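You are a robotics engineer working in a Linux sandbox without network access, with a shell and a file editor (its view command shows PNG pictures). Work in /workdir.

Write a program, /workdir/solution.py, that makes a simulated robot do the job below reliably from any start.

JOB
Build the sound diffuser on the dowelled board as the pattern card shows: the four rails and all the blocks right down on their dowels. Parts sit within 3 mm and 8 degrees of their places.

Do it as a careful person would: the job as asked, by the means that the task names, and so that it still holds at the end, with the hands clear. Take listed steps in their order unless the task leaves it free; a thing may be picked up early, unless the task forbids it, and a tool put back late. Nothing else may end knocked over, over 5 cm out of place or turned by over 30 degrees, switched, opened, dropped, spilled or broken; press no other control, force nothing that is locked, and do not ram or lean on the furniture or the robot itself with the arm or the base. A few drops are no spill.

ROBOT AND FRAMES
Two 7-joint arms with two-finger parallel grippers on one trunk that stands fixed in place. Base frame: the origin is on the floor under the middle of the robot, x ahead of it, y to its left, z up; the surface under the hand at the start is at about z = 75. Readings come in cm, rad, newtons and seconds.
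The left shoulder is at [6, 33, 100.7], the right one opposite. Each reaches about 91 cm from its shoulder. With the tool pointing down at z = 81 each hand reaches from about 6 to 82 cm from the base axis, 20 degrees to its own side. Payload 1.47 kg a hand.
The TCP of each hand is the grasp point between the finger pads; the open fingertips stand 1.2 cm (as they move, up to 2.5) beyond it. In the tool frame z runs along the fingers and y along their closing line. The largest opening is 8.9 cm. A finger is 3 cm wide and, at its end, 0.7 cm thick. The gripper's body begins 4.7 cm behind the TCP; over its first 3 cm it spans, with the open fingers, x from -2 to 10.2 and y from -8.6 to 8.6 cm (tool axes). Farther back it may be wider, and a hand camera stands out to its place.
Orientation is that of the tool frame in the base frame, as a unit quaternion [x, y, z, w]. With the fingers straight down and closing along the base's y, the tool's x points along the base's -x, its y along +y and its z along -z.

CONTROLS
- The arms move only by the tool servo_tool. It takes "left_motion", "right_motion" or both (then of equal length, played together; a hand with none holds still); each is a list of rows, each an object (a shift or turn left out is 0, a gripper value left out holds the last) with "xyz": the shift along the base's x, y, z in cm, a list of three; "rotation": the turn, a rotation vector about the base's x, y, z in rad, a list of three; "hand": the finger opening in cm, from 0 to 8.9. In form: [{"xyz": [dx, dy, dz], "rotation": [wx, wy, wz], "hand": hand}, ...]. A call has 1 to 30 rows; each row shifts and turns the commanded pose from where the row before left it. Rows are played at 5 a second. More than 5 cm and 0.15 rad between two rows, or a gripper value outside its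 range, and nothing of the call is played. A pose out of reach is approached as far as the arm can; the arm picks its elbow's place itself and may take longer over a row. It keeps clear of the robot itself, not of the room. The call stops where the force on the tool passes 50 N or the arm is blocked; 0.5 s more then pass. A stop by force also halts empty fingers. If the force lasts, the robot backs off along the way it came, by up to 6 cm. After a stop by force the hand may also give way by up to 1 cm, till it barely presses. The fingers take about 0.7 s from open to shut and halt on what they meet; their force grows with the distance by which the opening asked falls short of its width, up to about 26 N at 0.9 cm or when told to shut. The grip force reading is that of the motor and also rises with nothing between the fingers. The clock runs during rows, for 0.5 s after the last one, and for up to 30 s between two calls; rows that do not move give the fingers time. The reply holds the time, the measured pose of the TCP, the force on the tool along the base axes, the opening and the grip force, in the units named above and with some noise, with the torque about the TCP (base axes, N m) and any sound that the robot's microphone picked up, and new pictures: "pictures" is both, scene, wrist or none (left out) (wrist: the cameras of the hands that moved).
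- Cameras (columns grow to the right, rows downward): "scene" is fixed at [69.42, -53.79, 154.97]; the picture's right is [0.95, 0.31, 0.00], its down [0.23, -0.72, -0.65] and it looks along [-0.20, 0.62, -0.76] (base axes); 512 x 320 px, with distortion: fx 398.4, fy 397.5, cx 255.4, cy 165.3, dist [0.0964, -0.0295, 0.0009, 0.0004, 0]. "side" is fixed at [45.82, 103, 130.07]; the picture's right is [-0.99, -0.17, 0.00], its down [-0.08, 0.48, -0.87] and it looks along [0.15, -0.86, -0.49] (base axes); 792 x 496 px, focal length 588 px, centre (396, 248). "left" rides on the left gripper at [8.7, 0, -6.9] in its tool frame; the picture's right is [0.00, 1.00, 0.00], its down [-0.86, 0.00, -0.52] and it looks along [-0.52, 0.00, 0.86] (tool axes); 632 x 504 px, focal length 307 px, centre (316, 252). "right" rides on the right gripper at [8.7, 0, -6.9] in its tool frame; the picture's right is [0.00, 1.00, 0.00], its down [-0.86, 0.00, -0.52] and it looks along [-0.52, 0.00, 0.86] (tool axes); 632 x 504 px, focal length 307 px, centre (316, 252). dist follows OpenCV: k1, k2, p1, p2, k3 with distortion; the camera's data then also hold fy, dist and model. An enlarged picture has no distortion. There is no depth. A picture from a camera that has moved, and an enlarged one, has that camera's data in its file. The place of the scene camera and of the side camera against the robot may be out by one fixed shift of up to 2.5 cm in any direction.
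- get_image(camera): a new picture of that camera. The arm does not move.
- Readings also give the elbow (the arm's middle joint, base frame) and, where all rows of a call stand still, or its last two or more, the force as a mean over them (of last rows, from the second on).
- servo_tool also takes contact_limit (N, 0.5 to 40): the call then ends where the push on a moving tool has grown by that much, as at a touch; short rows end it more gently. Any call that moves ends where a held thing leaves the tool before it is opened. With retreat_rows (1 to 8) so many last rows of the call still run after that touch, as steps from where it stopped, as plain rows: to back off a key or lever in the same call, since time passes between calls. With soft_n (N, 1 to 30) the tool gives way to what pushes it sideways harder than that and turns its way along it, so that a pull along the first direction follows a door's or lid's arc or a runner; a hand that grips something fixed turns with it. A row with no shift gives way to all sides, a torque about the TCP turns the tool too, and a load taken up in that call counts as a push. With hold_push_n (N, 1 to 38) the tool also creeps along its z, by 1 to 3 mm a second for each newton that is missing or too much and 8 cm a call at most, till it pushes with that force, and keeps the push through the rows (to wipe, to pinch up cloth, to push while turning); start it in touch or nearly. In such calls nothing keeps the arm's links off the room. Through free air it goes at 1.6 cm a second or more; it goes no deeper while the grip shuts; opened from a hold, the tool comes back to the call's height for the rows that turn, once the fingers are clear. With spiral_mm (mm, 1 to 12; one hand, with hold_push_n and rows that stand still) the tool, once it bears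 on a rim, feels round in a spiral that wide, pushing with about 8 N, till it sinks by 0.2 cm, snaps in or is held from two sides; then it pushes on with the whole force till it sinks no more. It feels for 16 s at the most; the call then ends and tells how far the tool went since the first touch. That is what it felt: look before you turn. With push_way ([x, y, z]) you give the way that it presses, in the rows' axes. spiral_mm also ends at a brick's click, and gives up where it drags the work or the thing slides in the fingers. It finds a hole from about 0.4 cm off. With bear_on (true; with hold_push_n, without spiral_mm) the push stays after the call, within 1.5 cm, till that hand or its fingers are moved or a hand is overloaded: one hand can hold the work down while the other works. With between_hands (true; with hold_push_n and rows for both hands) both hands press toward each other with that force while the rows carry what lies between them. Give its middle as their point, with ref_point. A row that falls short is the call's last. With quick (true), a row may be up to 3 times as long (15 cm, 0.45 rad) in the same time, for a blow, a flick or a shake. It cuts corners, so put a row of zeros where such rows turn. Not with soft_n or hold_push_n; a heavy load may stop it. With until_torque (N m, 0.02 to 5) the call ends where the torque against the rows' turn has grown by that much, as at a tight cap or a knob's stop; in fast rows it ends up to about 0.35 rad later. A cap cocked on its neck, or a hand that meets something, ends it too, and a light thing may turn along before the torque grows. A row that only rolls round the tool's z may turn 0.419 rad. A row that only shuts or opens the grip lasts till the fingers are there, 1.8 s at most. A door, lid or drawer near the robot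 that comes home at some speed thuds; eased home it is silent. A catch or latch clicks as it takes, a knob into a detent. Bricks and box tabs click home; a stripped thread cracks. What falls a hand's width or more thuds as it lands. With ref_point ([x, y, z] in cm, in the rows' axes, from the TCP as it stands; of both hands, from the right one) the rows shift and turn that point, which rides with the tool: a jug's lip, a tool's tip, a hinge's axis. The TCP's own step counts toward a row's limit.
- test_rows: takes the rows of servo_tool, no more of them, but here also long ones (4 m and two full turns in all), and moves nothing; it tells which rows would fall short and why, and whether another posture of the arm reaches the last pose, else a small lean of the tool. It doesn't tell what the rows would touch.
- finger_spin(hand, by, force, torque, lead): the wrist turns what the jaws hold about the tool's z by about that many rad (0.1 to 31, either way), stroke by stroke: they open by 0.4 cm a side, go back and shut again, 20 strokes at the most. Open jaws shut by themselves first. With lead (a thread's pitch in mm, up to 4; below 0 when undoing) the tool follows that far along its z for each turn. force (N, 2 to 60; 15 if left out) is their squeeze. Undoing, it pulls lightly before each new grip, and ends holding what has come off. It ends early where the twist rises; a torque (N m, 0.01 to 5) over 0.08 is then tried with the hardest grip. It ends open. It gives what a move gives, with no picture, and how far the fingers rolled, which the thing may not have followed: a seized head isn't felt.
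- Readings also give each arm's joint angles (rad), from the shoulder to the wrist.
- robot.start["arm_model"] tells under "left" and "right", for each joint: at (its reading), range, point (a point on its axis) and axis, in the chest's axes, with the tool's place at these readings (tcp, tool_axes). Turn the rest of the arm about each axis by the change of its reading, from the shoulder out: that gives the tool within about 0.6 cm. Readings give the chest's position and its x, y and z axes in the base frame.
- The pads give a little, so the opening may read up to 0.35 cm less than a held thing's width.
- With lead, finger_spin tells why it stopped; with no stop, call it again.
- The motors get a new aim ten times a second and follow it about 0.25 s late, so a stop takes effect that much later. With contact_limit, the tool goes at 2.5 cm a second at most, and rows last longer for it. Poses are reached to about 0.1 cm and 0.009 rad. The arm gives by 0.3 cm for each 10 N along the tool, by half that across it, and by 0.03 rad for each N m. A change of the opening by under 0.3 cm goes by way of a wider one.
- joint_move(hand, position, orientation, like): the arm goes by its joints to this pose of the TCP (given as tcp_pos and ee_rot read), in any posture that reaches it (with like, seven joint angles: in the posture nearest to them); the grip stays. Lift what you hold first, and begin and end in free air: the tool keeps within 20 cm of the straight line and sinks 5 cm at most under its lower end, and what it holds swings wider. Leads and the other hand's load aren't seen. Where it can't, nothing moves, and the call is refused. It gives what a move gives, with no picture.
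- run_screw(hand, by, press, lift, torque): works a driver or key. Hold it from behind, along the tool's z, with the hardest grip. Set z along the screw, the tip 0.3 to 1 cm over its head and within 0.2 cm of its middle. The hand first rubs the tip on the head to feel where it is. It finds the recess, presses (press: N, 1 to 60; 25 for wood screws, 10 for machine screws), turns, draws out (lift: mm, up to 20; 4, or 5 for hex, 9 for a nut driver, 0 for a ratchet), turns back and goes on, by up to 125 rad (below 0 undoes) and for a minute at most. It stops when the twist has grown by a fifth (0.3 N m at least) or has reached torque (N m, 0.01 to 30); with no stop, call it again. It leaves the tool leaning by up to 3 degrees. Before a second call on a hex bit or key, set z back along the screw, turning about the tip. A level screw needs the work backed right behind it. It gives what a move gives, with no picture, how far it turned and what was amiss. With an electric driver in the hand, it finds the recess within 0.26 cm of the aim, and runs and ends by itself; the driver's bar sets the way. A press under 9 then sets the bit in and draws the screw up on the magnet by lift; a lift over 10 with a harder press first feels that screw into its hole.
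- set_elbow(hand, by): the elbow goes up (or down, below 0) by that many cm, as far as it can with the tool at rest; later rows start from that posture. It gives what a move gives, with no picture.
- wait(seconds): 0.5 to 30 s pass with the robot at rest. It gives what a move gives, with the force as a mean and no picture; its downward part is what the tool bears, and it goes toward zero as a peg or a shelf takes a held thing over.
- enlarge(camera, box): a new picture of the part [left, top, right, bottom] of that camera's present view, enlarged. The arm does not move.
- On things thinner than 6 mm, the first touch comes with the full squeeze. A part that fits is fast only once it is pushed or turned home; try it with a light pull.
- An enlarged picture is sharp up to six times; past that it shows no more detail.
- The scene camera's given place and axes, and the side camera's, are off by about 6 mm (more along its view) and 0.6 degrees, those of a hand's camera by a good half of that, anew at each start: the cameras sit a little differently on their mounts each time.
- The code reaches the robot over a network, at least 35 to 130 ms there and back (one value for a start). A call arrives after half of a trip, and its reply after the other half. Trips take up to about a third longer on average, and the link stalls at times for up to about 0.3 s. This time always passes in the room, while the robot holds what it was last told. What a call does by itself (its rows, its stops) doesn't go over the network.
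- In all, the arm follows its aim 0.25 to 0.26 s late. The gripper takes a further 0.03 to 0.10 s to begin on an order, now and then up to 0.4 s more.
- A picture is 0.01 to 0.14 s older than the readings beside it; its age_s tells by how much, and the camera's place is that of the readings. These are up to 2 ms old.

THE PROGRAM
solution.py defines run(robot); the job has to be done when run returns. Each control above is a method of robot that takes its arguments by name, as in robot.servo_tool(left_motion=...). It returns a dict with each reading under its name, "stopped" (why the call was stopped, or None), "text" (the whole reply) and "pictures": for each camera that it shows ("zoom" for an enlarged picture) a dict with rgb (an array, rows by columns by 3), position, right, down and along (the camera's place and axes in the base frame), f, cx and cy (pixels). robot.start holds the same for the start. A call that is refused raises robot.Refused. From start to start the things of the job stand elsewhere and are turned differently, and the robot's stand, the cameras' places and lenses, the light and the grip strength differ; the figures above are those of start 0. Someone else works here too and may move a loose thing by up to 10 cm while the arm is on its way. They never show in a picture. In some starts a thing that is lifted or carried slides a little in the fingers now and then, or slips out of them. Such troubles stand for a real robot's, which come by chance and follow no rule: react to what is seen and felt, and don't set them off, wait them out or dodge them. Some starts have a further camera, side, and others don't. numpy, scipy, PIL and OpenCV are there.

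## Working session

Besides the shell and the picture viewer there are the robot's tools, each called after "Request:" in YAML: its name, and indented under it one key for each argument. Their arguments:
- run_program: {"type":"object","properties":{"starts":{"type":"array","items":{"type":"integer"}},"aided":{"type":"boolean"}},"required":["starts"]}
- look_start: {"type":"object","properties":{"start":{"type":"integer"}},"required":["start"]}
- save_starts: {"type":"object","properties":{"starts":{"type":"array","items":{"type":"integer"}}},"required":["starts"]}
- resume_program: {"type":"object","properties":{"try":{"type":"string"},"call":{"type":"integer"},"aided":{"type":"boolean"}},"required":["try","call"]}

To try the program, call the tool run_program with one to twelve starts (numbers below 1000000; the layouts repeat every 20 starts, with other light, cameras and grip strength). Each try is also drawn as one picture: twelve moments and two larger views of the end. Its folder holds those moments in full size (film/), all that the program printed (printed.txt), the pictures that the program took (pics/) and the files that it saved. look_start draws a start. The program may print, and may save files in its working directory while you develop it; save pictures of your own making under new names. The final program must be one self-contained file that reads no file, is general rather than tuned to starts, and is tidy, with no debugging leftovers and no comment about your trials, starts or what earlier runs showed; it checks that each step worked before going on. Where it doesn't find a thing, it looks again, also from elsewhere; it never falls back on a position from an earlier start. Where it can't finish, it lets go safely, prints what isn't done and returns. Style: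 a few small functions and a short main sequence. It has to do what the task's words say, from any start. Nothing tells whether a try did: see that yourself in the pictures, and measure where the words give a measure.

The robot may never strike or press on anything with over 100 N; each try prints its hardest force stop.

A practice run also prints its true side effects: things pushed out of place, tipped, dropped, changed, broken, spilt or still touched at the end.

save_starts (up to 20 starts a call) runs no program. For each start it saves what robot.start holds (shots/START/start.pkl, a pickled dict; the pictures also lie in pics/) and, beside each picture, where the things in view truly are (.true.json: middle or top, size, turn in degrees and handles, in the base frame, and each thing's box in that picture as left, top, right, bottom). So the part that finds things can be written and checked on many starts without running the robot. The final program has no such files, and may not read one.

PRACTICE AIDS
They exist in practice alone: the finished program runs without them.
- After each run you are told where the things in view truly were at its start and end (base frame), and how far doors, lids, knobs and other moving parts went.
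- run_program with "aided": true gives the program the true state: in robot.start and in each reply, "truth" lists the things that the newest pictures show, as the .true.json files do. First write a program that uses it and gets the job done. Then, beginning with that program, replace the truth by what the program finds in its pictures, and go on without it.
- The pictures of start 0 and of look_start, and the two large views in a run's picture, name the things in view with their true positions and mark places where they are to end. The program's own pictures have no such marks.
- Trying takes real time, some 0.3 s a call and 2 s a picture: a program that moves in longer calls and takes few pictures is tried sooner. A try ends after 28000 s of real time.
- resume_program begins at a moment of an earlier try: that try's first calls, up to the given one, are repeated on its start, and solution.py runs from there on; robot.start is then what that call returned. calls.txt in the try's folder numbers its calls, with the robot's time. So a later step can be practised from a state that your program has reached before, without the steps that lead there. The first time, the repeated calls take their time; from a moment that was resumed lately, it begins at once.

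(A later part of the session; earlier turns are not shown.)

View /workdir/runs/030_start123/film.png

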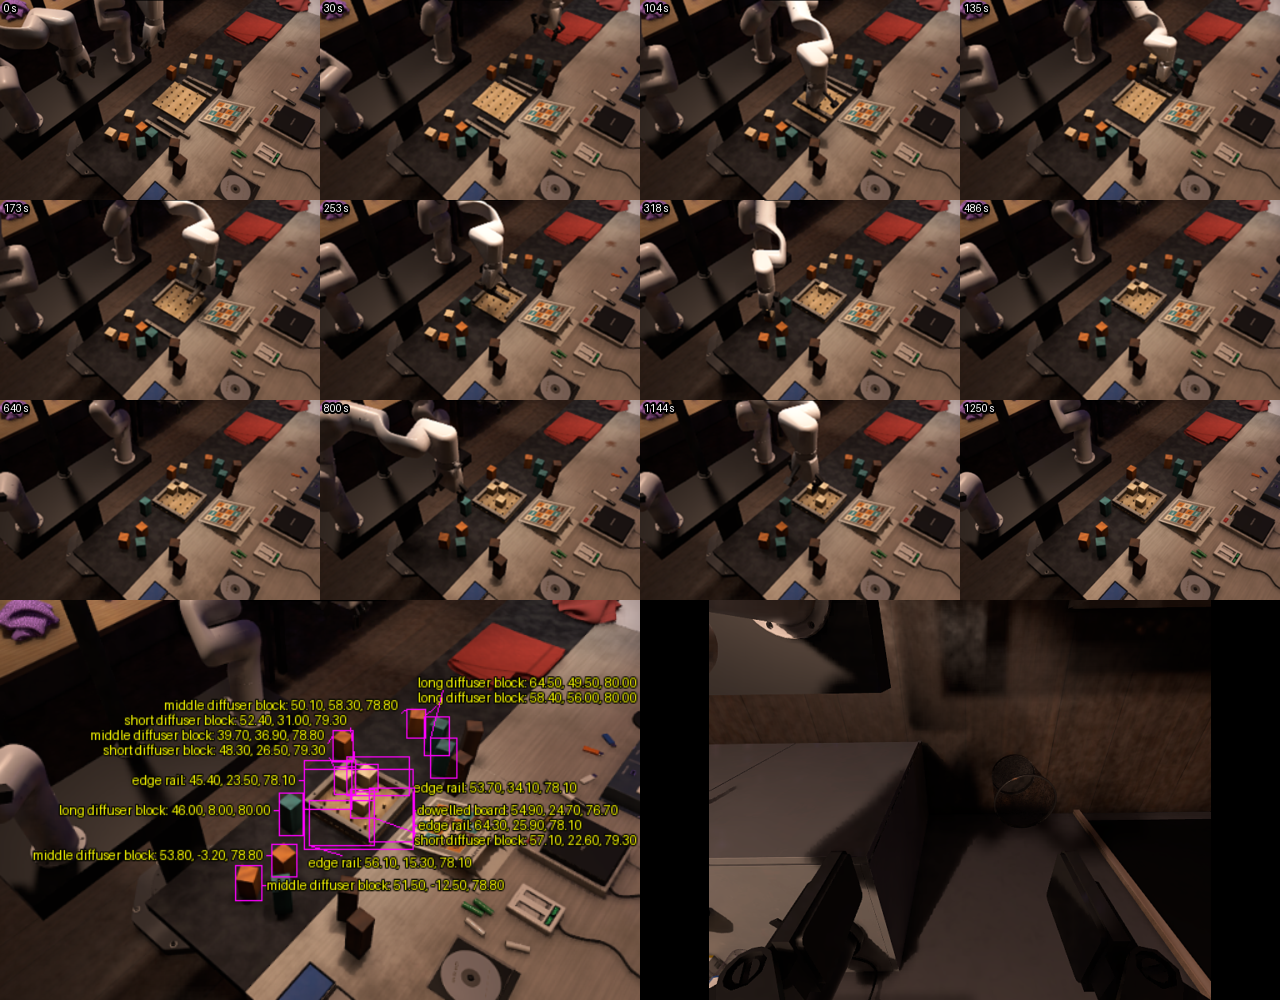

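```bash
cd /workdir && cat src/c_hand.py src/a_model.py
```

```text
# ---------------------------------------------------------------- moving

OPEN = 8.9
SHOULDER, HAND_LENGTH, WRIST_OFFSET, WRIST_RANGE = (6, 33, 100.7), 24.7, 7.6, 152
ARM_LENGTH, ARM_FOLDED, LOWEST_ELBOW = 63.0, 27.0, 96.0
HULL = np.vstack([box.corners() for opening in (1.6, 5.3) for box in gripper_boxes(np.eye(4), opening)])


def rows_between(start, target, turn, step):
    """Servo rows from one pose to another; the heading changes by `turn`, and the lean evenly along with it."""
    shift = target[:3, 3] - start[:3, 3]
    first, last = (rotation_of(frame(yaw=-heading(pose)) @ pose).as_rotvec() for pose in (start, target))
    angle = np.hypot(np.radians(turn), np.linalg.norm(last - first))
    count = int(max(np.linalg.norm(shift) / step, angle / max(0.14, step / 30))) + 1
    way = [rotation_of(frame(yaw=heading(start) + share * turn)) * Rotation.from_rotvec(first + share * (last - first))
           for share in np.linspace(0, 1, count + 1)]
    return [{"xyz": (shift / count).tolist(), "rotation": (after * before.inv()).as_rotvec().tolist()}
            for before, after in zip(way, way[1:])]


def headroom(pose, points=HULL):
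    """How far the gripper stays above the table at that pose."""
    return (points @ pose[2, :3]).min() + pose[2, 3] - TABLE


class Hand:
    """One arm with its gripper and camera. `load` is the part it holds and `grip` its own pose in that part."""

    def __init__(self, robot, side):
        self.robot, self.side, self.sign = robot, side, 1 if side == "left" else -1
        self.shoulder = np.array(SHOULDER) * (1, self.sign, 1)
        self.mount, self.load, self.grip, self.parked = np.eye(4), None, None, False
        self.read(robot.start)
        self.aim, self.usual = self.pose, self.joints

    def read(self, reply):
        self.pose = frame(reply[f"{self.side}_tcp_pos"])
        self.pose[:3, :3] = Rotation.from_quat(reply[f"{self.side}_ee_rot"]).as_matrix() * (-1, 1, -1)
        self.opening = reply[f"{self.side}_opening"]
        self.force = np.array(reply[f"{self.side}_force"])
        self.joints, self.elbow = np.degrees(reply[f"{self.side}_joint angles"]), reply[f"{self.side}_elbow"]
        if self.load:
            self.load.pose = self.pose @ inverse(self.grip)

    def look(self):
        picture = self.robot.get_image(camera=self.side)["pictures"][self.side]
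        return View(picture, self, self.pose, self.opening)

    def bearing(self, pose):
        x, y = pose[:2, 3] - self.shoulder[:2]
        return np.degrees(np.arctan2(y, x))

    def wrist_for(self, pose):
        """About where the last joint stands at that pose."""
        return wrap(self.sign * (heading(pose) - self.bearing(pose)) - 180)

    def stretch(self, pose):
        x, y, z = apply(inverse(pose), self.shoulder)
        return np.hypot(np.hypot(x, y) - WRIST_OFFSET, z - HAND_LENGTH)

    def reaches(self, pose):
        """Whether the arm gets there with the wrist in front, and without folding up behind a level hand."""
        in_front, least = apply(pose, (0, 0, HAND_LENGTH))[0] > 20, ARM_FOLDED if pose[2, 2] < 0.4 else 0
        return in_front and least <= self.stretch(pose) <= ARM_LENGTH and abs(self.wrist_for(pose)) < WRIST_RANGE

    def check_elbow(self, target):
        """Makes sure that the elbow stays clear of the table while the hand comes down to the target."""
        if self.elbow[2] - (self.pose - target)[2, 3] / 2 < LOWEST_ELBOW:
            raise OutOfReach("the elbow would come too low")

    def play(self, rows, **options):
        """Plays the rows and tells whether they were cut short."""
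        for first in range(0, len(rows), 30):
            reply = self.robot.servo_tool(**{f"{self.side}_motion": rows[first:first + 30]}, **options)
            self.read(reply)
            if reply["stopped"]:
                return True
        return False

    def check_load(self):
        if self.load and self.opening < self.load.width(self.grip) - 0.6:
            lost, self.load = self.load, None
            self.set_fingers(lost.width(self.grip) + 0.8)
            raise Trouble(f"the {lost.kind} part slipped out of the fingers", lost.centre)

    def is_at(self, pose):
        error = inverse(pose) @ self.pose
        return np.linalg.norm(error[:3, 3]) < 0.8 and rotation_of(error).magnitude() < 0.05

    def turn_to(self, target):
        """The change of heading that leads to the target the way round that the wrist allows."""
        rough = self.sign * (self.wrist_for(target) - self.joints[6]) + self.bearing(target) - self.bearing(self.aim)
        return rough + wrap(heading(target) - heading(self.aim) - rough)

    def can_follow(self, lifted, over, target):
        """Whether the arm can rise to the first pose, swing to the second and come down to the third."""
        rows = rows_between(self.aim, lifted, 0, 20) + rows_between(lifted, over, self.turn_to(over), 10)
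        rows += rows_between(over, target, 0, 20)
        return "fall short" not in self.robot.test_rows(**{f"{self.side}_motion": rows[:30]})["text"]

    def move(self, target, turn=None, opening=None, step=None, **options):
        """Goes straight to the target and tells whether it touched something on the way."""
        turn = wrap(heading(target) - heading(self.aim)) if turn is None else turn
        rows = rows_between(self.aim, target, turn, step or (2.0 if self.load else 4.0))
        if opening is not None:
            rows[0]["hand"] = float(opening)
        stopped = self.play(rows + [{"xyz": [0, 0, 0]}], **options)
        level = stopped and len(rows) * np.linalg.norm(rows[0]["rotation"]) < 0.01
        arrived = not stopped and self.is_at(target)
        self.aim = (target if arrived or level else self.pose).copy()
        self.aim[:3, 3] = (self.pose + target)[:3, 3] / 2 if arrived else self.pose[:3, 3]
        self.check_load()
        return stopped

    def go(self, target, **options):
        """Goes to the target through free air."""
        if self.move(target, **options):
            raise Touch("the hand met something on its way", self.pose[:3, 3])
        if not self.is_at(target):
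            raise OutOfReach("the arm did not get where it should")

    def tangled(self):
        return self.joints[5] < 15 or abs(self.joints[4]) > 75

    def untangle(self):
        """Brings the wrist back to its usual posture, in front of the shoulder."""
        try:
            self.read(self.robot.joint_move(hand=self.side, like=np.radians([*self.usual[:6], 0]).tolist(),
                                            position=[42, 30 * self.sign, 108], orientation=[1, 0, 0, 0]))
        except self.robot.Refused as refusal:
            raise OutOfReach("the arm does not get back to its usual posture") from refusal
        self.aim = self.pose

    def press(self):
        """Pushes down lightly and gives way to the sides, so that a hole slides onto its dowel."""
        self.play([{"xyz": [0, 0, 0]}] * 16, hold_push_n=6, soft_n=1, push_way=[0, 0, -1])
        self.aim = raised(self.pose, -0.06 * np.clip(self.force[2], 0, 8))
        self.check_load()

    def stroke(self, way):
        """Moves along while pressing down lightly."""
        self.play([{"xyz": [0, 0, 0]}] * 5 + [{"xyz": (way / 25).tolist()}] * 25, hold_push_n=4)
        self.aim = self.pose

    def set_fingers(self, opening):
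        self.play([{"hand": float(min(opening, OPEN))}, {"xyz": [0, 0, 0]}])

    def take(self, part):
        """Notes the part as held, centred and squared by the pads."""
        local = inverse(self.pose) @ part.pose
        side = local[:3, abs(local[1, :3]).argmax()]
        square = twist(np.r_[0, 0, 0, np.cross(side * np.sign(side[1]), (0, 1, 0))])
        local[:3, :3], local[1, 3] = square[:3, :3] @ local[:3, :3], 0
        self.load, self.grip = part, inverse(local)
"""Builds the sound diffuser: four rails, then the blocks from the shortest to the tallest.

All parts are found and followed with the hand cameras, by fitting their edges. Lengths are in cm,
angles in degrees, and a pose is a 4 x 4 matrix in the base frame. A hand's pose has its z pointing
up along the fingers, its y along their closing line and its x away from its camera.
"""
import collections
import contextlib
import copy
import itertools

import cv2
import numpy as np
from scipy.optimize import linear_sum_assignment
from scipy.spatial import Delaunay
from scipy.spatial.transform import Rotation

TABLE = 75.0
BOARD_SIZE = (20.58, 20.58, 1.8)
DOWEL_HEIGHT = 1.7
PITCH = 4.31
RAIL_LINE, RAIL_SHIFT, RAIL_HOLE = 9.5, 0.8, 6.02
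WIDTH = 4.12
SIZES = {"rail": (18.8, 1.6, 2.6), "cream": (WIDTH, WIDTH, 5.0), "orange": (WIDTH, WIDTH, 7.5),
         "teal": (WIDTH, WIDTH, 10.0), "brown": (WIDTH, WIDTH, 12.5)}
COLOURS = ("cream", "orange", "teal", "brown")
SHADES = {"rail": (1.5, 0.19, 0.2), "cream": (1.57, 0.19, 0.33), "orange": (1.43, 0.55, 0.74),
          "teal": (1.41, -0.28, 0.14), "brown": (1.31, 0.4, 0.31)}
FINGER = ((3.3, 0.75, 0.0), (3.3, 1.25, 1.1), (4.0, 2.7, 4.2), (4.0, 3.9, 5.3), (4.0, 5.1, 6.5))


class Trouble(Exception):
    """A step did not work; `spot` is where to look, and `weight` how much it counts toward giving up."""

    def __init__(self, what, spot=None, weight=1):
        super().__init__(what)
        self.spot, self.weight = spot, weight


class Touch(Trouble):
    """The hand or its load met something where the way should have been free."""


class OutOfReach(Trouble):
    """The arm fell short of a pose."""


# ---------------------------------------------------------------- shapes

def frame(position=(0, 0, 0), yaw=0.0, pitch=0.0):
    pose = np.eye(4)
    if yaw or pitch:
        pose[:3, :3] = Rotation.from_euler("ZY", [yaw, pitch], degrees=True).as_matrix()
    pose[:3, 3] = position
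    return pose


def twist(step):
    """The pose reached by a shift and a rotation vector (rad), given as six numbers."""
    pose = frame(step[:3])
    pose[:3, :3] = Rotation.from_rotvec(step[3:]).as_matrix()
    return pose


def raised(pose, by):
    return frame((0, 0, by)) @ pose


def inverse(pose):
    return np.linalg.inv(pose)


def apply(pose, points):
    return np.asarray(points) @ pose[:3, :3].T + pose[:3, 3]


def unit(vectors):
    return vectors / np.maximum(np.linalg.norm(vectors, axis=-1, keepdims=True), 1e-9)


def heading(pose):
    return np.degrees(np.arctan2(-pose[0, 1], pose[1, 1]))


def rotation_of(pose):
    return Rotation.from_matrix(pose[:3, :3])


def wrap(angle, period=360):
    return (angle + period / 2) % period - period / 2


def ring(centre, radius, angles):
    """Points and tangents of a level circle."""
    out = np.c_[np.cos(angles), np.sin(angles), 0 * angles]
    return centre + radius * out, np.cross([0, 0, 1], out)


QUARTER_TURNS = [twist(np.r_[0, 0, 0, turn]).round() for turn in Rotation.create_group("O").as_rotvec()]
FACES_UP = [np.eye(4), frame(pitch=90), frame(yaw=90, pitch=90)]
CORNERS = np.array(list(itertools.product((-1, 1), repeat=3)))


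class Box:
    """A box with slightly rounded edges; its pose is that of its middle."""

    def __init__(self, pose, size, rounding=0.0):
        self.pose, self.half, self.rounding = pose, np.array(size) / 2, rounding

    @property
    def centre(self):
        return self.pose[:3, 3]

    def boxes(self):
        return [self]

    def solids(self):
        return self.boxes()

    def extents(self, axes):
        """The box's lengths along the axes of a frame that is given in its own."""
        return 2 * self.half @ abs(axes[:3, :3])

    def tops(self):
        return [(np.eye(4), self.half)]

    def distance(self, points):
        return np.linalg.norm(np.maximum(abs(apply(inverse(self.pose), points)) - self.half, 0), axis=-1)

    def corners(self):
        return apply(self.pose, self.half * CORNERS)

    def grid(self, spacing=3.0):
        """Points all through the box, no farther apart than the spacing."""
        steps = (np.linspace(-half, half, int(2 * half / spacing) + 2) for half in self.half)
        return apply(self.pose, list(itertools.product(*steps)))

    def crossing(self, starts, ends):
        """The shares of their length at which lines enter and leave the box."""
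        local = inverse(self.pose)
        start = apply(local, starts)
        ray = apply(local, ends) - start + 1e-9
        near, far = (-self.half - start) / ray, (self.half - start) / ray
        return np.minimum(near, far).max(1), np.maximum(near, far).min(1)

    def hides(self, eye, points):
        enter, leave = self.crossing(eye, points)
        return (enter < leave) & (leave > 0) & (leave < 1)

    def contour(self, view):
        """Points and tangents along the edges that face the camera."""
        eye = apply(inverse(self.pose), view.eye)
        reach = np.linalg.norm(eye)
        points, tangents = [], []
        for a, sb, sc in itertools.product(range(3), (-1, 1), (-1, 1)):
            along, nb, nc = np.roll(np.eye(3), -a, 0) * [[1], [sb], [sc]]
            corner = (nb + nc) * self.half
            facing = np.array([(eye - corner) @ nb, (eye - corner) @ nc])
            widths = facing * 2 * abs(np.array([nc, nb]) @ self.half) * view.f / reach ** 2
            if facing.max() <= 0 or ((widths > 0) & (widths < 2.5)).any():
                continue
            out = unit(nb + nc) if facing.min() > 0 else unit(abs(facing[1]) * nb + abs(facing[0]) * nc)
            count = int(np.clip(2 * self.half[a] * view.f / reach / 7, 3, 24))
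            steps = np.linspace(-1, 1, count) * (self.half[a] - 0.35)
            points.append(corner + self.rounding * (out - nb - nc) + np.outer(steps, along))
            tangents.append(np.tile(along, (count, 1)))
        return self.in_base(points, tangents)

    def in_base(self, points, tangents):
        empty = [np.zeros((0, 3))]
        return apply(self.pose, np.vstack(empty + points)), np.vstack(empty + tangents) @ self.pose[:3, :3].T


class Part(Box):
    """A rail or a block; its z points away from the face that goes onto the board."""

    def __init__(self, kind, pose):
        super().__init__(pose, SIZES[kind], 0.06 if kind == "rail" else 0.1)
        self.kind, self.was_set_down, self.touched_early = kind, False, False

    def width(self, grip):
        return 2 * self.half[abs(grip[:3, 1]).argmax()]

    def turns_from_upright(self):
        up = self.pose[2, :3]
        axis = abs(up).argmax()
        return 0 if axis == 2 and up[2] > 0 else 1 if axis == 0 or (axis == 1 and self.kind != "rail") else 2

    def stands(self):
        return self.pose[2, 2] > 0.999 and self.centre[2] - self.half[2] < TABLE + 0.1

    def reversed(self):
        return Part(self.kind, self.pose @ frame(pitch=180))

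    def uppermost(self):
        """A turn that brings the part's z to the face that is uppermost now."""
        return max(QUARTER_TURNS, key=lambda turn: (self.pose @ turn)[2, 2])

    def flattened(self, turn=None):
        """The part lying flat on the table at this place, with the z side of `turn` uppermost."""
        turn = self.uppermost() if turn is None else turn
        position = (*self.centre[:2], TABLE + self.extents(turn)[2] / 2)
        return Part(self.kind, frame(position, heading(self.pose @ turn)) @ turn.T)

    def contour(self, view):
        points, tangents = super().contour(view)
        if self.kind == "rail" and apply(inverse(self.pose), view.eye)[2] > self.half[2]:
            holes = [ring([x, 0, self.half[2]], 0.33, np.arange(20) * np.pi / 10) for x in (-RAIL_HOLE, RAIL_HOLE)]
            more = self.in_base(*map(list, zip(*holes)))
            points, tangents = np.vstack([points, more[0]]), np.vstack([tangents, more[1]])
        return points, tangents


class Slot:
    """The place of one part, in the board's frame."""

    def __init__(self, kind, x, y, yaw=0):
        self.kind, self.filled = kind, False
        self.pose = frame((x, y, (BOARD_SIZE[2] + SIZES[kind][2]) / 2), yaw)

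    def dowels(self):
        spots = ((-RAIL_HOLE, 0.3), (RAIL_HOLE, 0.3)) if self.kind == "rail" else ((0, 0.4),)
        return [(apply(self.pose, [x, 0, -SIZES[self.kind][2] / 2]), radius) for x, radius in spots]


class Board(Box):
    """The board with its dowels and with the parts that sit on it."""

    def __init__(self, pose):
        super().__init__(pose, BOARD_SIZE, 0.06)
        self.kind = "board"
        sides = [frame(yaw=yaw) @ frame((RAIL_LINE, RAIL_SHIFT, 0), 90) for yaw in (0, 90, 180, 270)]
        self.rails = [Slot("rail", *side[:2, 3], heading(side)) for side in sides]
        self.lay_out([["cream"] * 4] * 4)

    def lay_out(self, pattern):
        self.slots = self.rails + [Slot(pattern[i][j], (i - 1.5) * PITCH, (j - 1.5) * PITCH)
                                   for i in range(4) for j in range(4)]

    def part_in(self, slot):
        return Part(slot.kind, self.pose @ slot.pose)

    def boxes(self):
        return [self] + [self.part_in(slot) for slot in self.slots if slot.filled]

    def dowels(self):
        return [dowel for slot in self.slots if not slot.filled for dowel in slot.dowels()]

    def solids(self):
        return self.boxes() + [Box(self.pose @ frame(foot), (2 * radius, 2 * radius, 3))
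                               for foot, radius in self.dowels()]

    def tops(self):
        return super().tops() + [(slot.pose, np.array(SIZES[slot.kind]) / 2) for slot in self.slots if slot.filled]

    def contour(self, view):
        eye = apply(inverse(self.pose), view.eye)
        points, tangents = [], []
        for foot, radius in self.dowels():
            ray = eye - foot
            if np.hypot(*ray[:2]) > 0.25 * ray[2]:
                bearing = np.arctan2(ray[1], ray[0])
                arc, arc_tangents = ring(foot, radius, bearing + np.array([-0.7, 0, 0.7]))
                flanks = ring(foot, radius, bearing + np.array([-1, 1]) * np.pi / 2)[0]
                points += [arc, flanks + [0, 0, 0.4], flanks + [0, 0, 0.9]]
                tangents += [arc_tangents, np.tile([0, 0, 1.0], (4, 1))]
        pieces = [super().contour(view), self.in_base(points, tangents)]
        pieces += [part.contour(view) for part in self.boxes()[1:]]
        return np.vstack([piece[0] for piece in pieces]), np.vstack([piece[1] for piece in pieces])


def gaps(these, those):
    """How far each of these boxes is at least from each of those; below 0 where they overlap."""
    pairs = np.broadcast_arrays(np.array([box.pose.T for box in these])[:, None], [box.pose.T for box in those])
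    (axes, others), apart = (poses[..., :3, :3] for poses in pairs), (pairs[0] - pairs[1])[..., 3, :3, None]
    crossed = np.cross(axes[..., None, :], others[..., None, :, :]).reshape(len(these), len(those), 9, 3)
    lines = unit(np.concatenate([axes, others, crossed + 1e-6], 2))
    spans = (abs(lines @ axes.swapaxes(2, 3)) @ np.array([box.half for box in these])[:, None, :, None] +
             abs(lines @ others.swapaxes(2, 3)) @ np.array([box.half for box in those])[:, :, None])
    return (abs(lines @ apart) - spans).max((2, 3))


def clearance(box, things):
    return gaps([box], [other for thing in things for other in thing.boxes()]).min()


def fingertip(opening):
    """How far the fingertips stand beyond the TCP."""
    return np.sqrt(5.5 ** 2 - (opening / 2 - 0.9) ** 2) - 3.0


def gripper_boxes(pose, opening):
    """The gripper as boxes: five for each finger, then its body, the camera, the wrist and the forearm."""
    tip, side = fingertip(opening), opening / 2
    shapes = [((0, sign * (side + thickness / 2), start + 2 - tip), (width, thickness, 4.0))
              for sign, (width, thickness, start) in itertools.product((-1, 1), FINGER)]
    shapes += [((0, 0, 9.5), (4.6, 10.6, 9.8)), ((-8.7, 0, 9.3), (3.2, 2.8, 6.0)),
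               ((1.2, 0, 10.5), (10.0, 10.6, 6.0)), ((0, 0, 24), (18, 18, 16))]
    return [Box(pose @ frame(middle), size) for middle, size in shapes]
```

```bash
cd /workdir && cat dev/debug.py; cat dev/drops.py; ls runs | sed 's/_start.*//' | sort | uniq -c | tr '\n' ';'; ls runs/*/log.txt | wc -l; ls runs/*/views.pkl | wc -l; nproc; free -g
```

```text
# ================================================================ development hooks
import warnings; warnings.simplefilter('ignore')
import pickle as _pk, time as _tm, traceback as _tb, functools as _ft
_LOG=open('log.txt','w'); _T0=_tm.time(); _S={'t':0,'n':0,'truth':None,'job':None}; _V=[]
np.set_printoptions(suppress=True,linewidth=250,precision=2)
def _log(*a): print(f"[{_S['n']} t={_S['t']:.0f} r={_tm.time()-_T0:.0f}]",*a,file=_LOG,flush=True)
def _p(M): return f"{M[:3,3].round(2)} {Rotation.from_matrix(M[:3,:3]).as_euler('ZYX',degrees=True).round(1)}"
def _d(a):
    if isinstance(a,Hand): return a.side
    if isinstance(a,Part): return f"{a.kind}@{_p(a.pose)}"
    if isinstance(a,Slot): return f"slot {a.kind} {a.pose[:2,3].round(1)}"
    if isinstance(a,np.ndarray) and a.shape==(4,4): return _p(a)
    if isinstance(a,(list,tuple,set)): return '('+', '.join(map(_d,a))+')' if len(a)<5 else f'[{len(a)}]'
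    if isinstance(a,np.ndarray) and a.ndim==2: return ''
    if isinstance(a,float): return f'{a:.2f}'
    if isinstance(a,(View,Job,Box)): return type(a).__name__
    return str(a)
def _trace(cls,name,after=None):
    f=getattr(cls,name)
    def g(self,*a,**k):
        _log('>',name,*map(_d,a),k or '')
        r=f(self,*a,**k)
        if after: _log('<',name,after(self,r,*a))
        return r
    setattr(cls,name,g)
class _Robot:
    def __init__(s,r): s.r=r; s.start=r.start; s.Refused=r.Refused
    def __getattr__(s,name):
        f=getattr(s.r,name)
        def g(**k):
            r=f(**k); _S['n']+=1; _S['t']=r.get('time',_S['t'])
            if r.get('truth'): _S['truth']=r['truth']
            if r.get('stopped'): _log('   STOP',r['stopped'].replace('the force on the tool changed by as much as was asked; the commanded pose now lies on the row\'s line, as far along as the tool got','touch'))
            for key in r:
                if 'sound' in key: _log('   NOTE',key,r[key])
            return r
        return g
_move=Hand.move
def _mv(self,target,*a,**k):
    try: return _move(self,target,*a,**k)
    finally:
        e=self.pose@inverse(target)
        _log('  move',self.side[0],_p(target),'err',(self.pose[:3,3]-target[:3,3]).round(2),np.degrees(rotation_of(e).as_rotvec()).round(2),'F',self.force,'o',self.opening,'q',self.joints[4:].round(),round(self.wrist_for(target)),'st',round(self.stretch(target)),k.get('contact_limit',''),'el',round(self.elbow[2]))
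Hand.move=_mv
_look=Hand.look
def _lk(self):
    v=_look(self); j=_S['job']; v.n=_S['n']
    _V.append(dict(n=v.n,side=self.side,pose=self.pose,opening=self.opening,mount=self.mount,given=v.given,truth=_S['truth'],
        board=j.board and (j.board.pose,[(s.kind,s.filled) for s in j.board.slots]),card=j.card and j.card.pose,loose=[(p.kind,p.pose) for p in j.loose],load=self.load and (self.load.kind,self.grip)))
    _log('  look',self.side); return v
Hand.look=_lk
_fit=fit
def fit(body,views,*a,**k):
    p=body.pose; q=_fit(body,views,*a,**k)
    if len(views)==1 and (q<.5 or 'spans' in k): _log('   fit',body.kind,f'{q:.2f}',_p(body.pose),'moved',_p(inverse(p)@body.pose))
    return q
_fl=fit_load
def fit_load(part,hp,view,others):
    g=inverse(hp)@part.pose; q=_fl(part,hp,view,others); L=inverse(hp)@part.pose
    _log('   load',f'{q:.2f}','in hand',L[:3,3].round(2),'slid',(L-g)[:3,3].round(2),np.degrees(rotation_of(L@inverse(g)).as_rotvec()).round(1)); return q
_rf=refine
def refine(body,views,others,moves,spans):
    q=_rf(body,views,others,moves,spans)
    if len(moves)==3 and spans[0]==0.05: _log('   seated',body.kind,f'{q:.2f} dz {body.centre[2]-body.half[2]-76.8:.2f}')
    return q
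_cd=Job.candidates
def _cand(self,kind,views,spot):
    C=list(_cd(self,kind,views,spot))
    if spot is not None: _log('   cands',kind,[f'{q:.2f}{p.centre.round(1)}{p.pose[2,:3].round(2)}' for q,p in sorted(C,key=lambda c:-c[0])[:3]])
    return C
Job.candidates=_cand
_lt=lightness_of_top
def lightness_of_top(part,views,others):
    r=_lt(part,views,others)
    if r<.88 and r!=NO_HOLE: _log('   HOLE',f'{r:.2f}',len(views),_d(part))
    return r
_pf=Job.place_for
def _plf(self,hand):
    r=_pf(self,hand); _log('   place',_d(r),'hand',_p(r.pose@hand.grip)); return r
Job.place_for=_plf
_cf=Hand.can_follow
def _cfo(self,a,b,c):
    r=_cf(self,a,b,c)
    if not r: _log('  move cannot',_p(c))
    return r
Hand.can_follow=_cfo
_trace(Hand,'untangle',lambda s,r:s.joints.round())
_DROP=float('DROPP'); _R=np.random.default_rng()
_play=Hand.play
def _pl(self,rows,**o):
    if self.load and self.load.kind in ('DROPK' or SIZES) and len(rows)>3 and not o and _S.get('drops',0)<DROPN and _R.random()<_DROP:
        _S['drops']=_S.get('drops',0)+1
        k=_R.integers(len(rows)*2//3 if rows[0]['xyz'][2]>1 else 1,len(rows)); w=_R.normal(0,1,3)*(1,1,0); w*=_R.uniform(0,.1)/np.linalg.norm(w)
        _log('INJECT',self.load.kind,k,len(rows))
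        _play(self,rows[:k]+[{'xyz':[0,0,0],'rotation':w.tolist()}]*3+[{'hand':7.},{'xyz':[0,0,0]},{'xyz':[0,0,0]}])
        _play(self,[{'hand':0.,'rotation':(-w).tolist()}]+[{'rotation':(-w).tolist()}]*2+[{'xyz':[0,0,0]}]*3)
        self.aim=self.pose.copy(); self.check_load()
    return _play(self,rows,**o)
Hand.play=_pl
_trace(Job,'lower',lambda s,r,pose,e,a:f'{r} high {s.builder.pose[2,3]-pose[2,3]:.2f} entry {e} off {(s.builder.pose@inverse(s.builder.grip)@[0,0,-s.builder.load.half[2],1]-pose@inverse(s.builder.grip)@[0,0,-s.builder.load.half[2],1])[:2]} turn {np.degrees(rotation_of(s.builder.pose@inverse(pose)).as_rotvec()).round(1)} aside {a[:2]}')
for _n in 'pick drag set_down move_aside seat recover look_around find_board'.split(): _trace(Job,_n)
_trace(Job,'calibrate',lambda s,r,h,*a:_p(h.mount)+' board '+_p(s.board.pose))
_trace(Job,'take_stock',lambda s,r,*a:' '.join(f'{p.kind}{p.centre.round(1)}{p.pose[2,:3].round(2)}' for p in s.loose if not p.stands())+str([s.missing(k) for k in SIZES]))
_trace(Job,'find_pattern',lambda s,r:''.join(x.kind[0] for x in s.board.slots))
_init=Job.__init__
def _in(self,robot): _S['job']=self; _init(self,robot)
Job.__init__=_in
_ti=Trouble.__init__
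def _tr(self,*a): _log('!!! TROUBLE',*a); _ti(self,*a)
Trouble.__init__=_tr
_run=run
def run(robot):
    try: _run(_Robot(robot))
    except Exception: _log(_tb.format_exc()); print(_tb.format_exc()[-600:])
    finally:
        _log('end'); _pk.dump(_V,open('views.pkl','wb')); _LOG.close()
exec(open('/workdir/dev/common.py').read())
import re
rows=[]
for f in sorted(glob.glob('/workdir/runs/*/views.pkl')):
    run=f.split('/')[-2]
    if run<'016': continue
    V=pickle.load(open(f,'rb'));L=open(f'/workdir/runs/{run}/log.txt').read().splitlines()
    for i,l in enumerate(L):
        m=re.match(r'\[(\d+) .*TROUBLE the (\w+) part slipped out of the fingers \[(.*?)\]',l)
        if not m or m[2]=='rail': continue
        n,kind,p=int(m[1]),m[2],np.array(m[3].split(),float)
        inj=any('INJECT' in x for x in L[max(i-5,0):i])
        before=[v for v in V if v['n']<=n][-1];after=[v for v in V if v['n']>n]
        known=[Part(*x) for x in before['loose']]
        if not before['load']:
            same=[k for k in known if k.kind==kind];known.remove(min(same,key=lambda k:np.linalg.norm(k.centre[:2]-before['pose'][:2,3])))
        new=None
        for v in after[:40]:
            c=[x for x in v['loose'] if x[0]==kind and min([np.linalg.norm(x[1][:3,3]-k.centre) for k in known]+[9])>1]
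            if c: new=min(c,key=lambda x:np.linalg.norm(x[1][:2,3]-p[:2]))[1];break
        if new is None: continue
        b=Board(before['board'][0]);q=np.r_[p[:2],76]
        over='loose' if min([k.distance(q) for k in known]+[9])<2.6 else 'board' if b.distance(q)<2.6 else 'free'
        rows.append((over,kind,p[2]-SIZES[kind][2]/2-75,np.linalg.norm(new[:2,3]-p[:2]),inj))
for o in 'free','loose','board':
    R=[r for r in rows if r[0]==o];d=[r[3] for r in R]
    print(o,len(R),'shift pct',np.percentile(d,[25,50,75,90,100]).round(1))
    print('   ',' '.join(f'{r[1][0]}{r[2]:.0f}:{r[3]:.0f}{"*"*r[4]}' for r in sorted(R,key=lambda r:r[2])))
      1 002;      2 003;      1 004;      8 005;      2 006;      1 007;      1 008;      4 009;      1 010;      1 011;      1 012;      8 013;      1 014;      1 015;      4 016;      2 017;      1 018;      4 019;      6 020;     12 021;      6 022;      1 023;      1 024;      1 025;      1 026;     10 027;     10 028;      2 029;     10 030;56
54
2
               total        used        free      shared  buff/cache   available
Mem:               3           0           3           0           0           3
Swap:              0           0           0
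```

```bash
cd /workdir && ls runs/*/log.txt | tr '\n' ' '; echo; head -c 5000 runs/029_start105/log.txt
```

```text
runs/006_start0/log.txt runs/006_start13/log.txt runs/007_start0/log.txt runs/008_start0/log.txt runs/009_start0/log.txt runs/009_start13/log.txt runs/009_start2/log.txt runs/009_start3/log.txt runs/013_start0/log.txt runs/013_start1/log.txt runs/013_start13/log.txt runs/013_start2/log.txt runs/013_start3/log.txt runs/013_start4/log.txt runs/013_start5/log.txt runs/013_start7/log.txt runs/016_start0/log.txt runs/016_start1/log.txt runs/016_start13/log.txt runs/016_start7/log.txt runs/017_start0/log.txt runs/017_start1/log.txt runs/018_start1/log.txt runs/019_start24/log.txt runs/019_start25/log.txt runs/019_start27/log.txt runs/019_start33/log.txt runs/020_start28/log.txt runs/020_start29/log.txt runs/020_start31/log.txt runs/020_start32/log.txt runs/020_start34/log.txt runs/020_start36/log.txt runs/021_start37/log.txt runs/021_start38/log.txt runs/021_start40/log.txt runs/021_start41/log.txt runs/021_start42/log.txt runs/021_start43/log.txt runs/021_start46/log.txt runs/021_start50/log.txt runs/021_start55/log.txt runs/021_start59/log.txt runs/021_start68/log.txt runs/021_start89/log.txt runs/022_start41/log.txt runs/022_start43/log.txt runs/022_start63/log.txt runs/022_start72/log.txt runs/022_start78/log.txt runs/022_start94/log.txt runs/024_start63/log.txt runs/025_start63/log.txt runs/026_start63/log.txt runs/029_start105/log.txt runs/029_start113/log.txt 
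[0 t=0 r=0] > find_board 
[1 t=3 r=3]   move r [ 28. -50. 108.] [-90.   0.   0.] err [-0.07  0.1   0.01] [ 0.32 -0.16 -0.  ] F [-0.2  0.4  0.2] o 8.88 q [-31. 101. -89.] -128 st 38  el 120
[2 t=9 r=7]   move l [ 42.  19. 106.] [180.  16.   0.] err [ 0.05  0.09 -0.07] [-0.13 -0.21  0.1 ] F [ 0.3 -0.1 -0.8] o 8.87 q [-1. 61. 22.] 21 st 37  el 129
[3 t=9 r=10]   look left
[4 t=13 r=13]   move l [ 55.32  22.1  101.  ] [90.  0.  0.] err [-0.1   0.07  0.01] [ 0.24 -0.08 -0.16] F [ 0.1  1.2 -0.7] o 8.87 q [  1.  71. -78.] -78 st 50  el 129
[5 t=13 r=15]   look left
[6 t=16 r=18]   move l [55.32 29.1  96.  ] [180.   0.   0.] err [ 0.04 -0.   -0.05] [ 0.11 -0.    0.11] F [ 0.9  0.3 -0.3] o 8.87 q [ 1. 63.  4.] 5 st 46  el 129
[7 t=16 r=20]   look left
[8 t=20 r=23]   move l [ 60.32  25.1  103.  ] [-90.   0.   0.] err [-0.14 -0.09 -0.03] [ 0.16 -0.16  0.  ] F [ 0.2 -0.4 -0.2] o 8.87 q [ 4. 77. 96.] 98 st 54  el 128
[9 t=20 r=25]   look left
[9 t=20 r=25] > calibrate left (View, View, View, View)  
[9 t=20 r=26] < calibrate [-0.09 -0.    0.22] [ 0.1  0.3 -0.3] board [54.99 23.92 75.9 ] [6.2 0.  0. ]
[9 t=20 r=26] > find_pattern 
[10 t=24 r=29]   move l [ 65.99  29.92 103.  ] [180.  31.   0.] err [0.16 0.14 0.1 ] [-0.   -0.21  0.  ] F [0.5 0.1 0.2] o 8.87 q [-2. 31.  4.] 3 st 45  el 130
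[11 t=24 r=31]   look left
[11 t=24 r=32] < find_pattern rrrrctcotobcbcotobtb
[12 t=28 r=35]   move l [ 48.99  65.92 108.  ] [-90.   0.   0.] err [ 0.06 -0.17 -0.16] [ 0.24 -0.08  0.16] F [ 0.8  0.6 -0.8] o 8.87 q [10. 85. 47.] 53 st 56  el 128
[13 t=28 r=37]   look left
[14 t=30 r=39]   move l [ 60.99  47.92 108.  ] [-90.   0.   0.] err [ 0.13 -0.07  0.25] [0.   0.   0.16] F [-0.2  0.1 -0.1] o 8.87 q [11. 89. 69.] 75 st 59  el 126
[15 t=30 r=41]   look left
[16 t=36 r=45]   move l [ 60.99  55.92 108.  ] [90.  0.  0.] err [ 0.11  0.08 -0.24] [-0.08  0.08  0.  ] F [ 0.  -0.7 -0.1] o 8.87 q [   3.   91. -114.] -113 st 61  el 124
[17 t=36 r=47]   look left
[18 t=38 r=49]   move l [ 48.99  41.92 108.  ] [90.  0.  0.] err [-0.01  0.01  0.02] [0.   0.16 0.16] F [ 0.7 -0.2 -0.4] o 8.87 q [  -0.   81. -102.] -102 st 48  el 130
[19 t=38 r=50]   look left
[20 t=40 r=53]   move l [ 28.  50. 108.] [90.  0.  0.] err [ 0.04  0.04 -0.08] [-0.16  0.    0.16] F [1.5 1.  0.5] o 8.87 q [  -8.   88. -118.] -128 st 38  el 126
[21 t=46 r=57]   move r [ 48.99 -18.08 108.  ] [90.  0.  0.] err [-0.13  0.09 -0.02] [-0.24  0.08  0.16] F [ 1.2  0.2 -0.2] o 8.88 q [  1.  81. 109.] 109 st 50  el 130
[22 t=46 r=59]   look right
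[23 t=48 r=61]   move r [ 58.42  -1.62 108.  ] [90.  0.  0.] err [-0.02 -0.1  -0.19] [-0.16 -0.   -0.  ] F [ 1.2 -1.   0.1] o 8.88 q [ -8.  93. 125.] 121 st 62  el 123
[24 t=48 r=62]   look right
[25 t=53 r=67]   move r [ 60.99  -8.08 108.  ] [-90.   0.   0.] err [0.09 0.03 0.06] [ 0.16 -0.16  0.16] F [0.  0.4 0.3] o 8.88 q [-20.  94. -56.] -66 st 62  el 123
[26 t=53 r=69]   look right
[27 t=55 r=70]   move r [ 48.99   5.92 108.  ] [-90.   0.   0.] err [-0.13  0.04  0.01] [ 0.08 -0.24  0.08] F [-0.3  0.2  0. ] o 8.88 q [-18.  90. -38.] -48 st 60  el 125
[28 t=55 r=72]   look right
[28 t=55 r=72] > calibrate right (View, View, View, View)  
[28 t=55 r=73] < calibrate [ 0.18 -0.12 -0.34] [-0.2 -0.  -0.3] board [54.99 23.92 75.9 ] [6.2 0.  0. ]
[28 t=55 r=73] > take_stock [12] 
[28 t=55 r=108] < take_stock [0, 0, 0, 0, 0]
[28 t=55 r=108] > recover () 
[28 t=55 r=108] > pick rail@[58.57  7.36 76.3 ] [0.4 0.  0. ] left [0.  0.  1.8] [180.   0.   0.] 
[29 t=89 r=128]   move r [ 28. -50. 108.] [-90.   0.   0.] err [0.   0.04 0.  ] [ 0.24 -0.24 -0.  ] F [0.  0.3 0.2] o 8.88 q [  -6.   87. -120.] -128 st 38  el 126
[31 t=93 r=132]   move l [58.57  7.36 92.7 ] [-179.6    0.     0. ] err [ 0.02 -0.04 -0.15] [-0.23 -0.12  0.01] F [0.3 0.5 0.4] o 8.87 q [-15.  65.  36.] 26 st 54  el 125
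[32 t=93 r=134]   look left
[32 t=93 r=134]    fit rail 0.99 [58.54  7.37 76.3 ] [0.5 0.  0. ] moved [-0.03  0.01  0.  ] [0. 0. 0.]
[33 t=99 r=139]   move l [58.54  7.37 82.6 ] [-179.5    0.     0. ] err [-0.16  0.12 -0.05] [-0.11 -0.12  0.  ] F [-0.8  0.4  1. ] o 2.35 q [-20.  52.  39.] 26 st 51 6 el 122
[34 t=101 r=142]   move l [58.54  7.37 78.1 ] [-179.5    0.     0. ] err [-0.01  0.06  0.07] [-0.11 -0.12  0.  ] F [-0.1  0.5  0. ] o 2.35 q [-22.  47.  41.] 26 st 51 6 el 121
[35 t=103 r=143] > seat slot rail [-0.8  9.5] [0. 0. 0.] [180.   0.   0.] 
[36 t=105 r=147]   move l [58.53  7.4  92.2 ] [-179.5    0.     0. ] err [0.17 0.03 0.01] [-0.23 -0.   -0.11] F [-0.2  0.6  0.2] o 1.57 q [-15.  65.  36.] 26 st 53  el 125
[37 t=109 r=152]   move l [53.17 33.28 92.2 ] [-173.8    0.1    0. ] err [-0.08 -0.13 -0.15] [-0.23 -0.13 -0.33] F [ 0.4 -1.  -0.1] o 1.57 q [-1. 55.  7.] 6 st 43  el 130
[38 t=109 r=154]   look left
[38 t=109 r=154]    fit board 0.98 [55.04 23.94 75.9 ] [6.2 0.  0. ] moved [0.05 0.01 0.  ] [0. 0. 0.]
[38 t=109 r=154]    load 0.87 in hand [-0.08 -0.13 -1.94] slid [-0.09 -0.13 -0.06] [-0.1 -0.1  0.3]
[39 t=114 r=160]   move l [53.14 33.16 83.04] [-174.     0.
```

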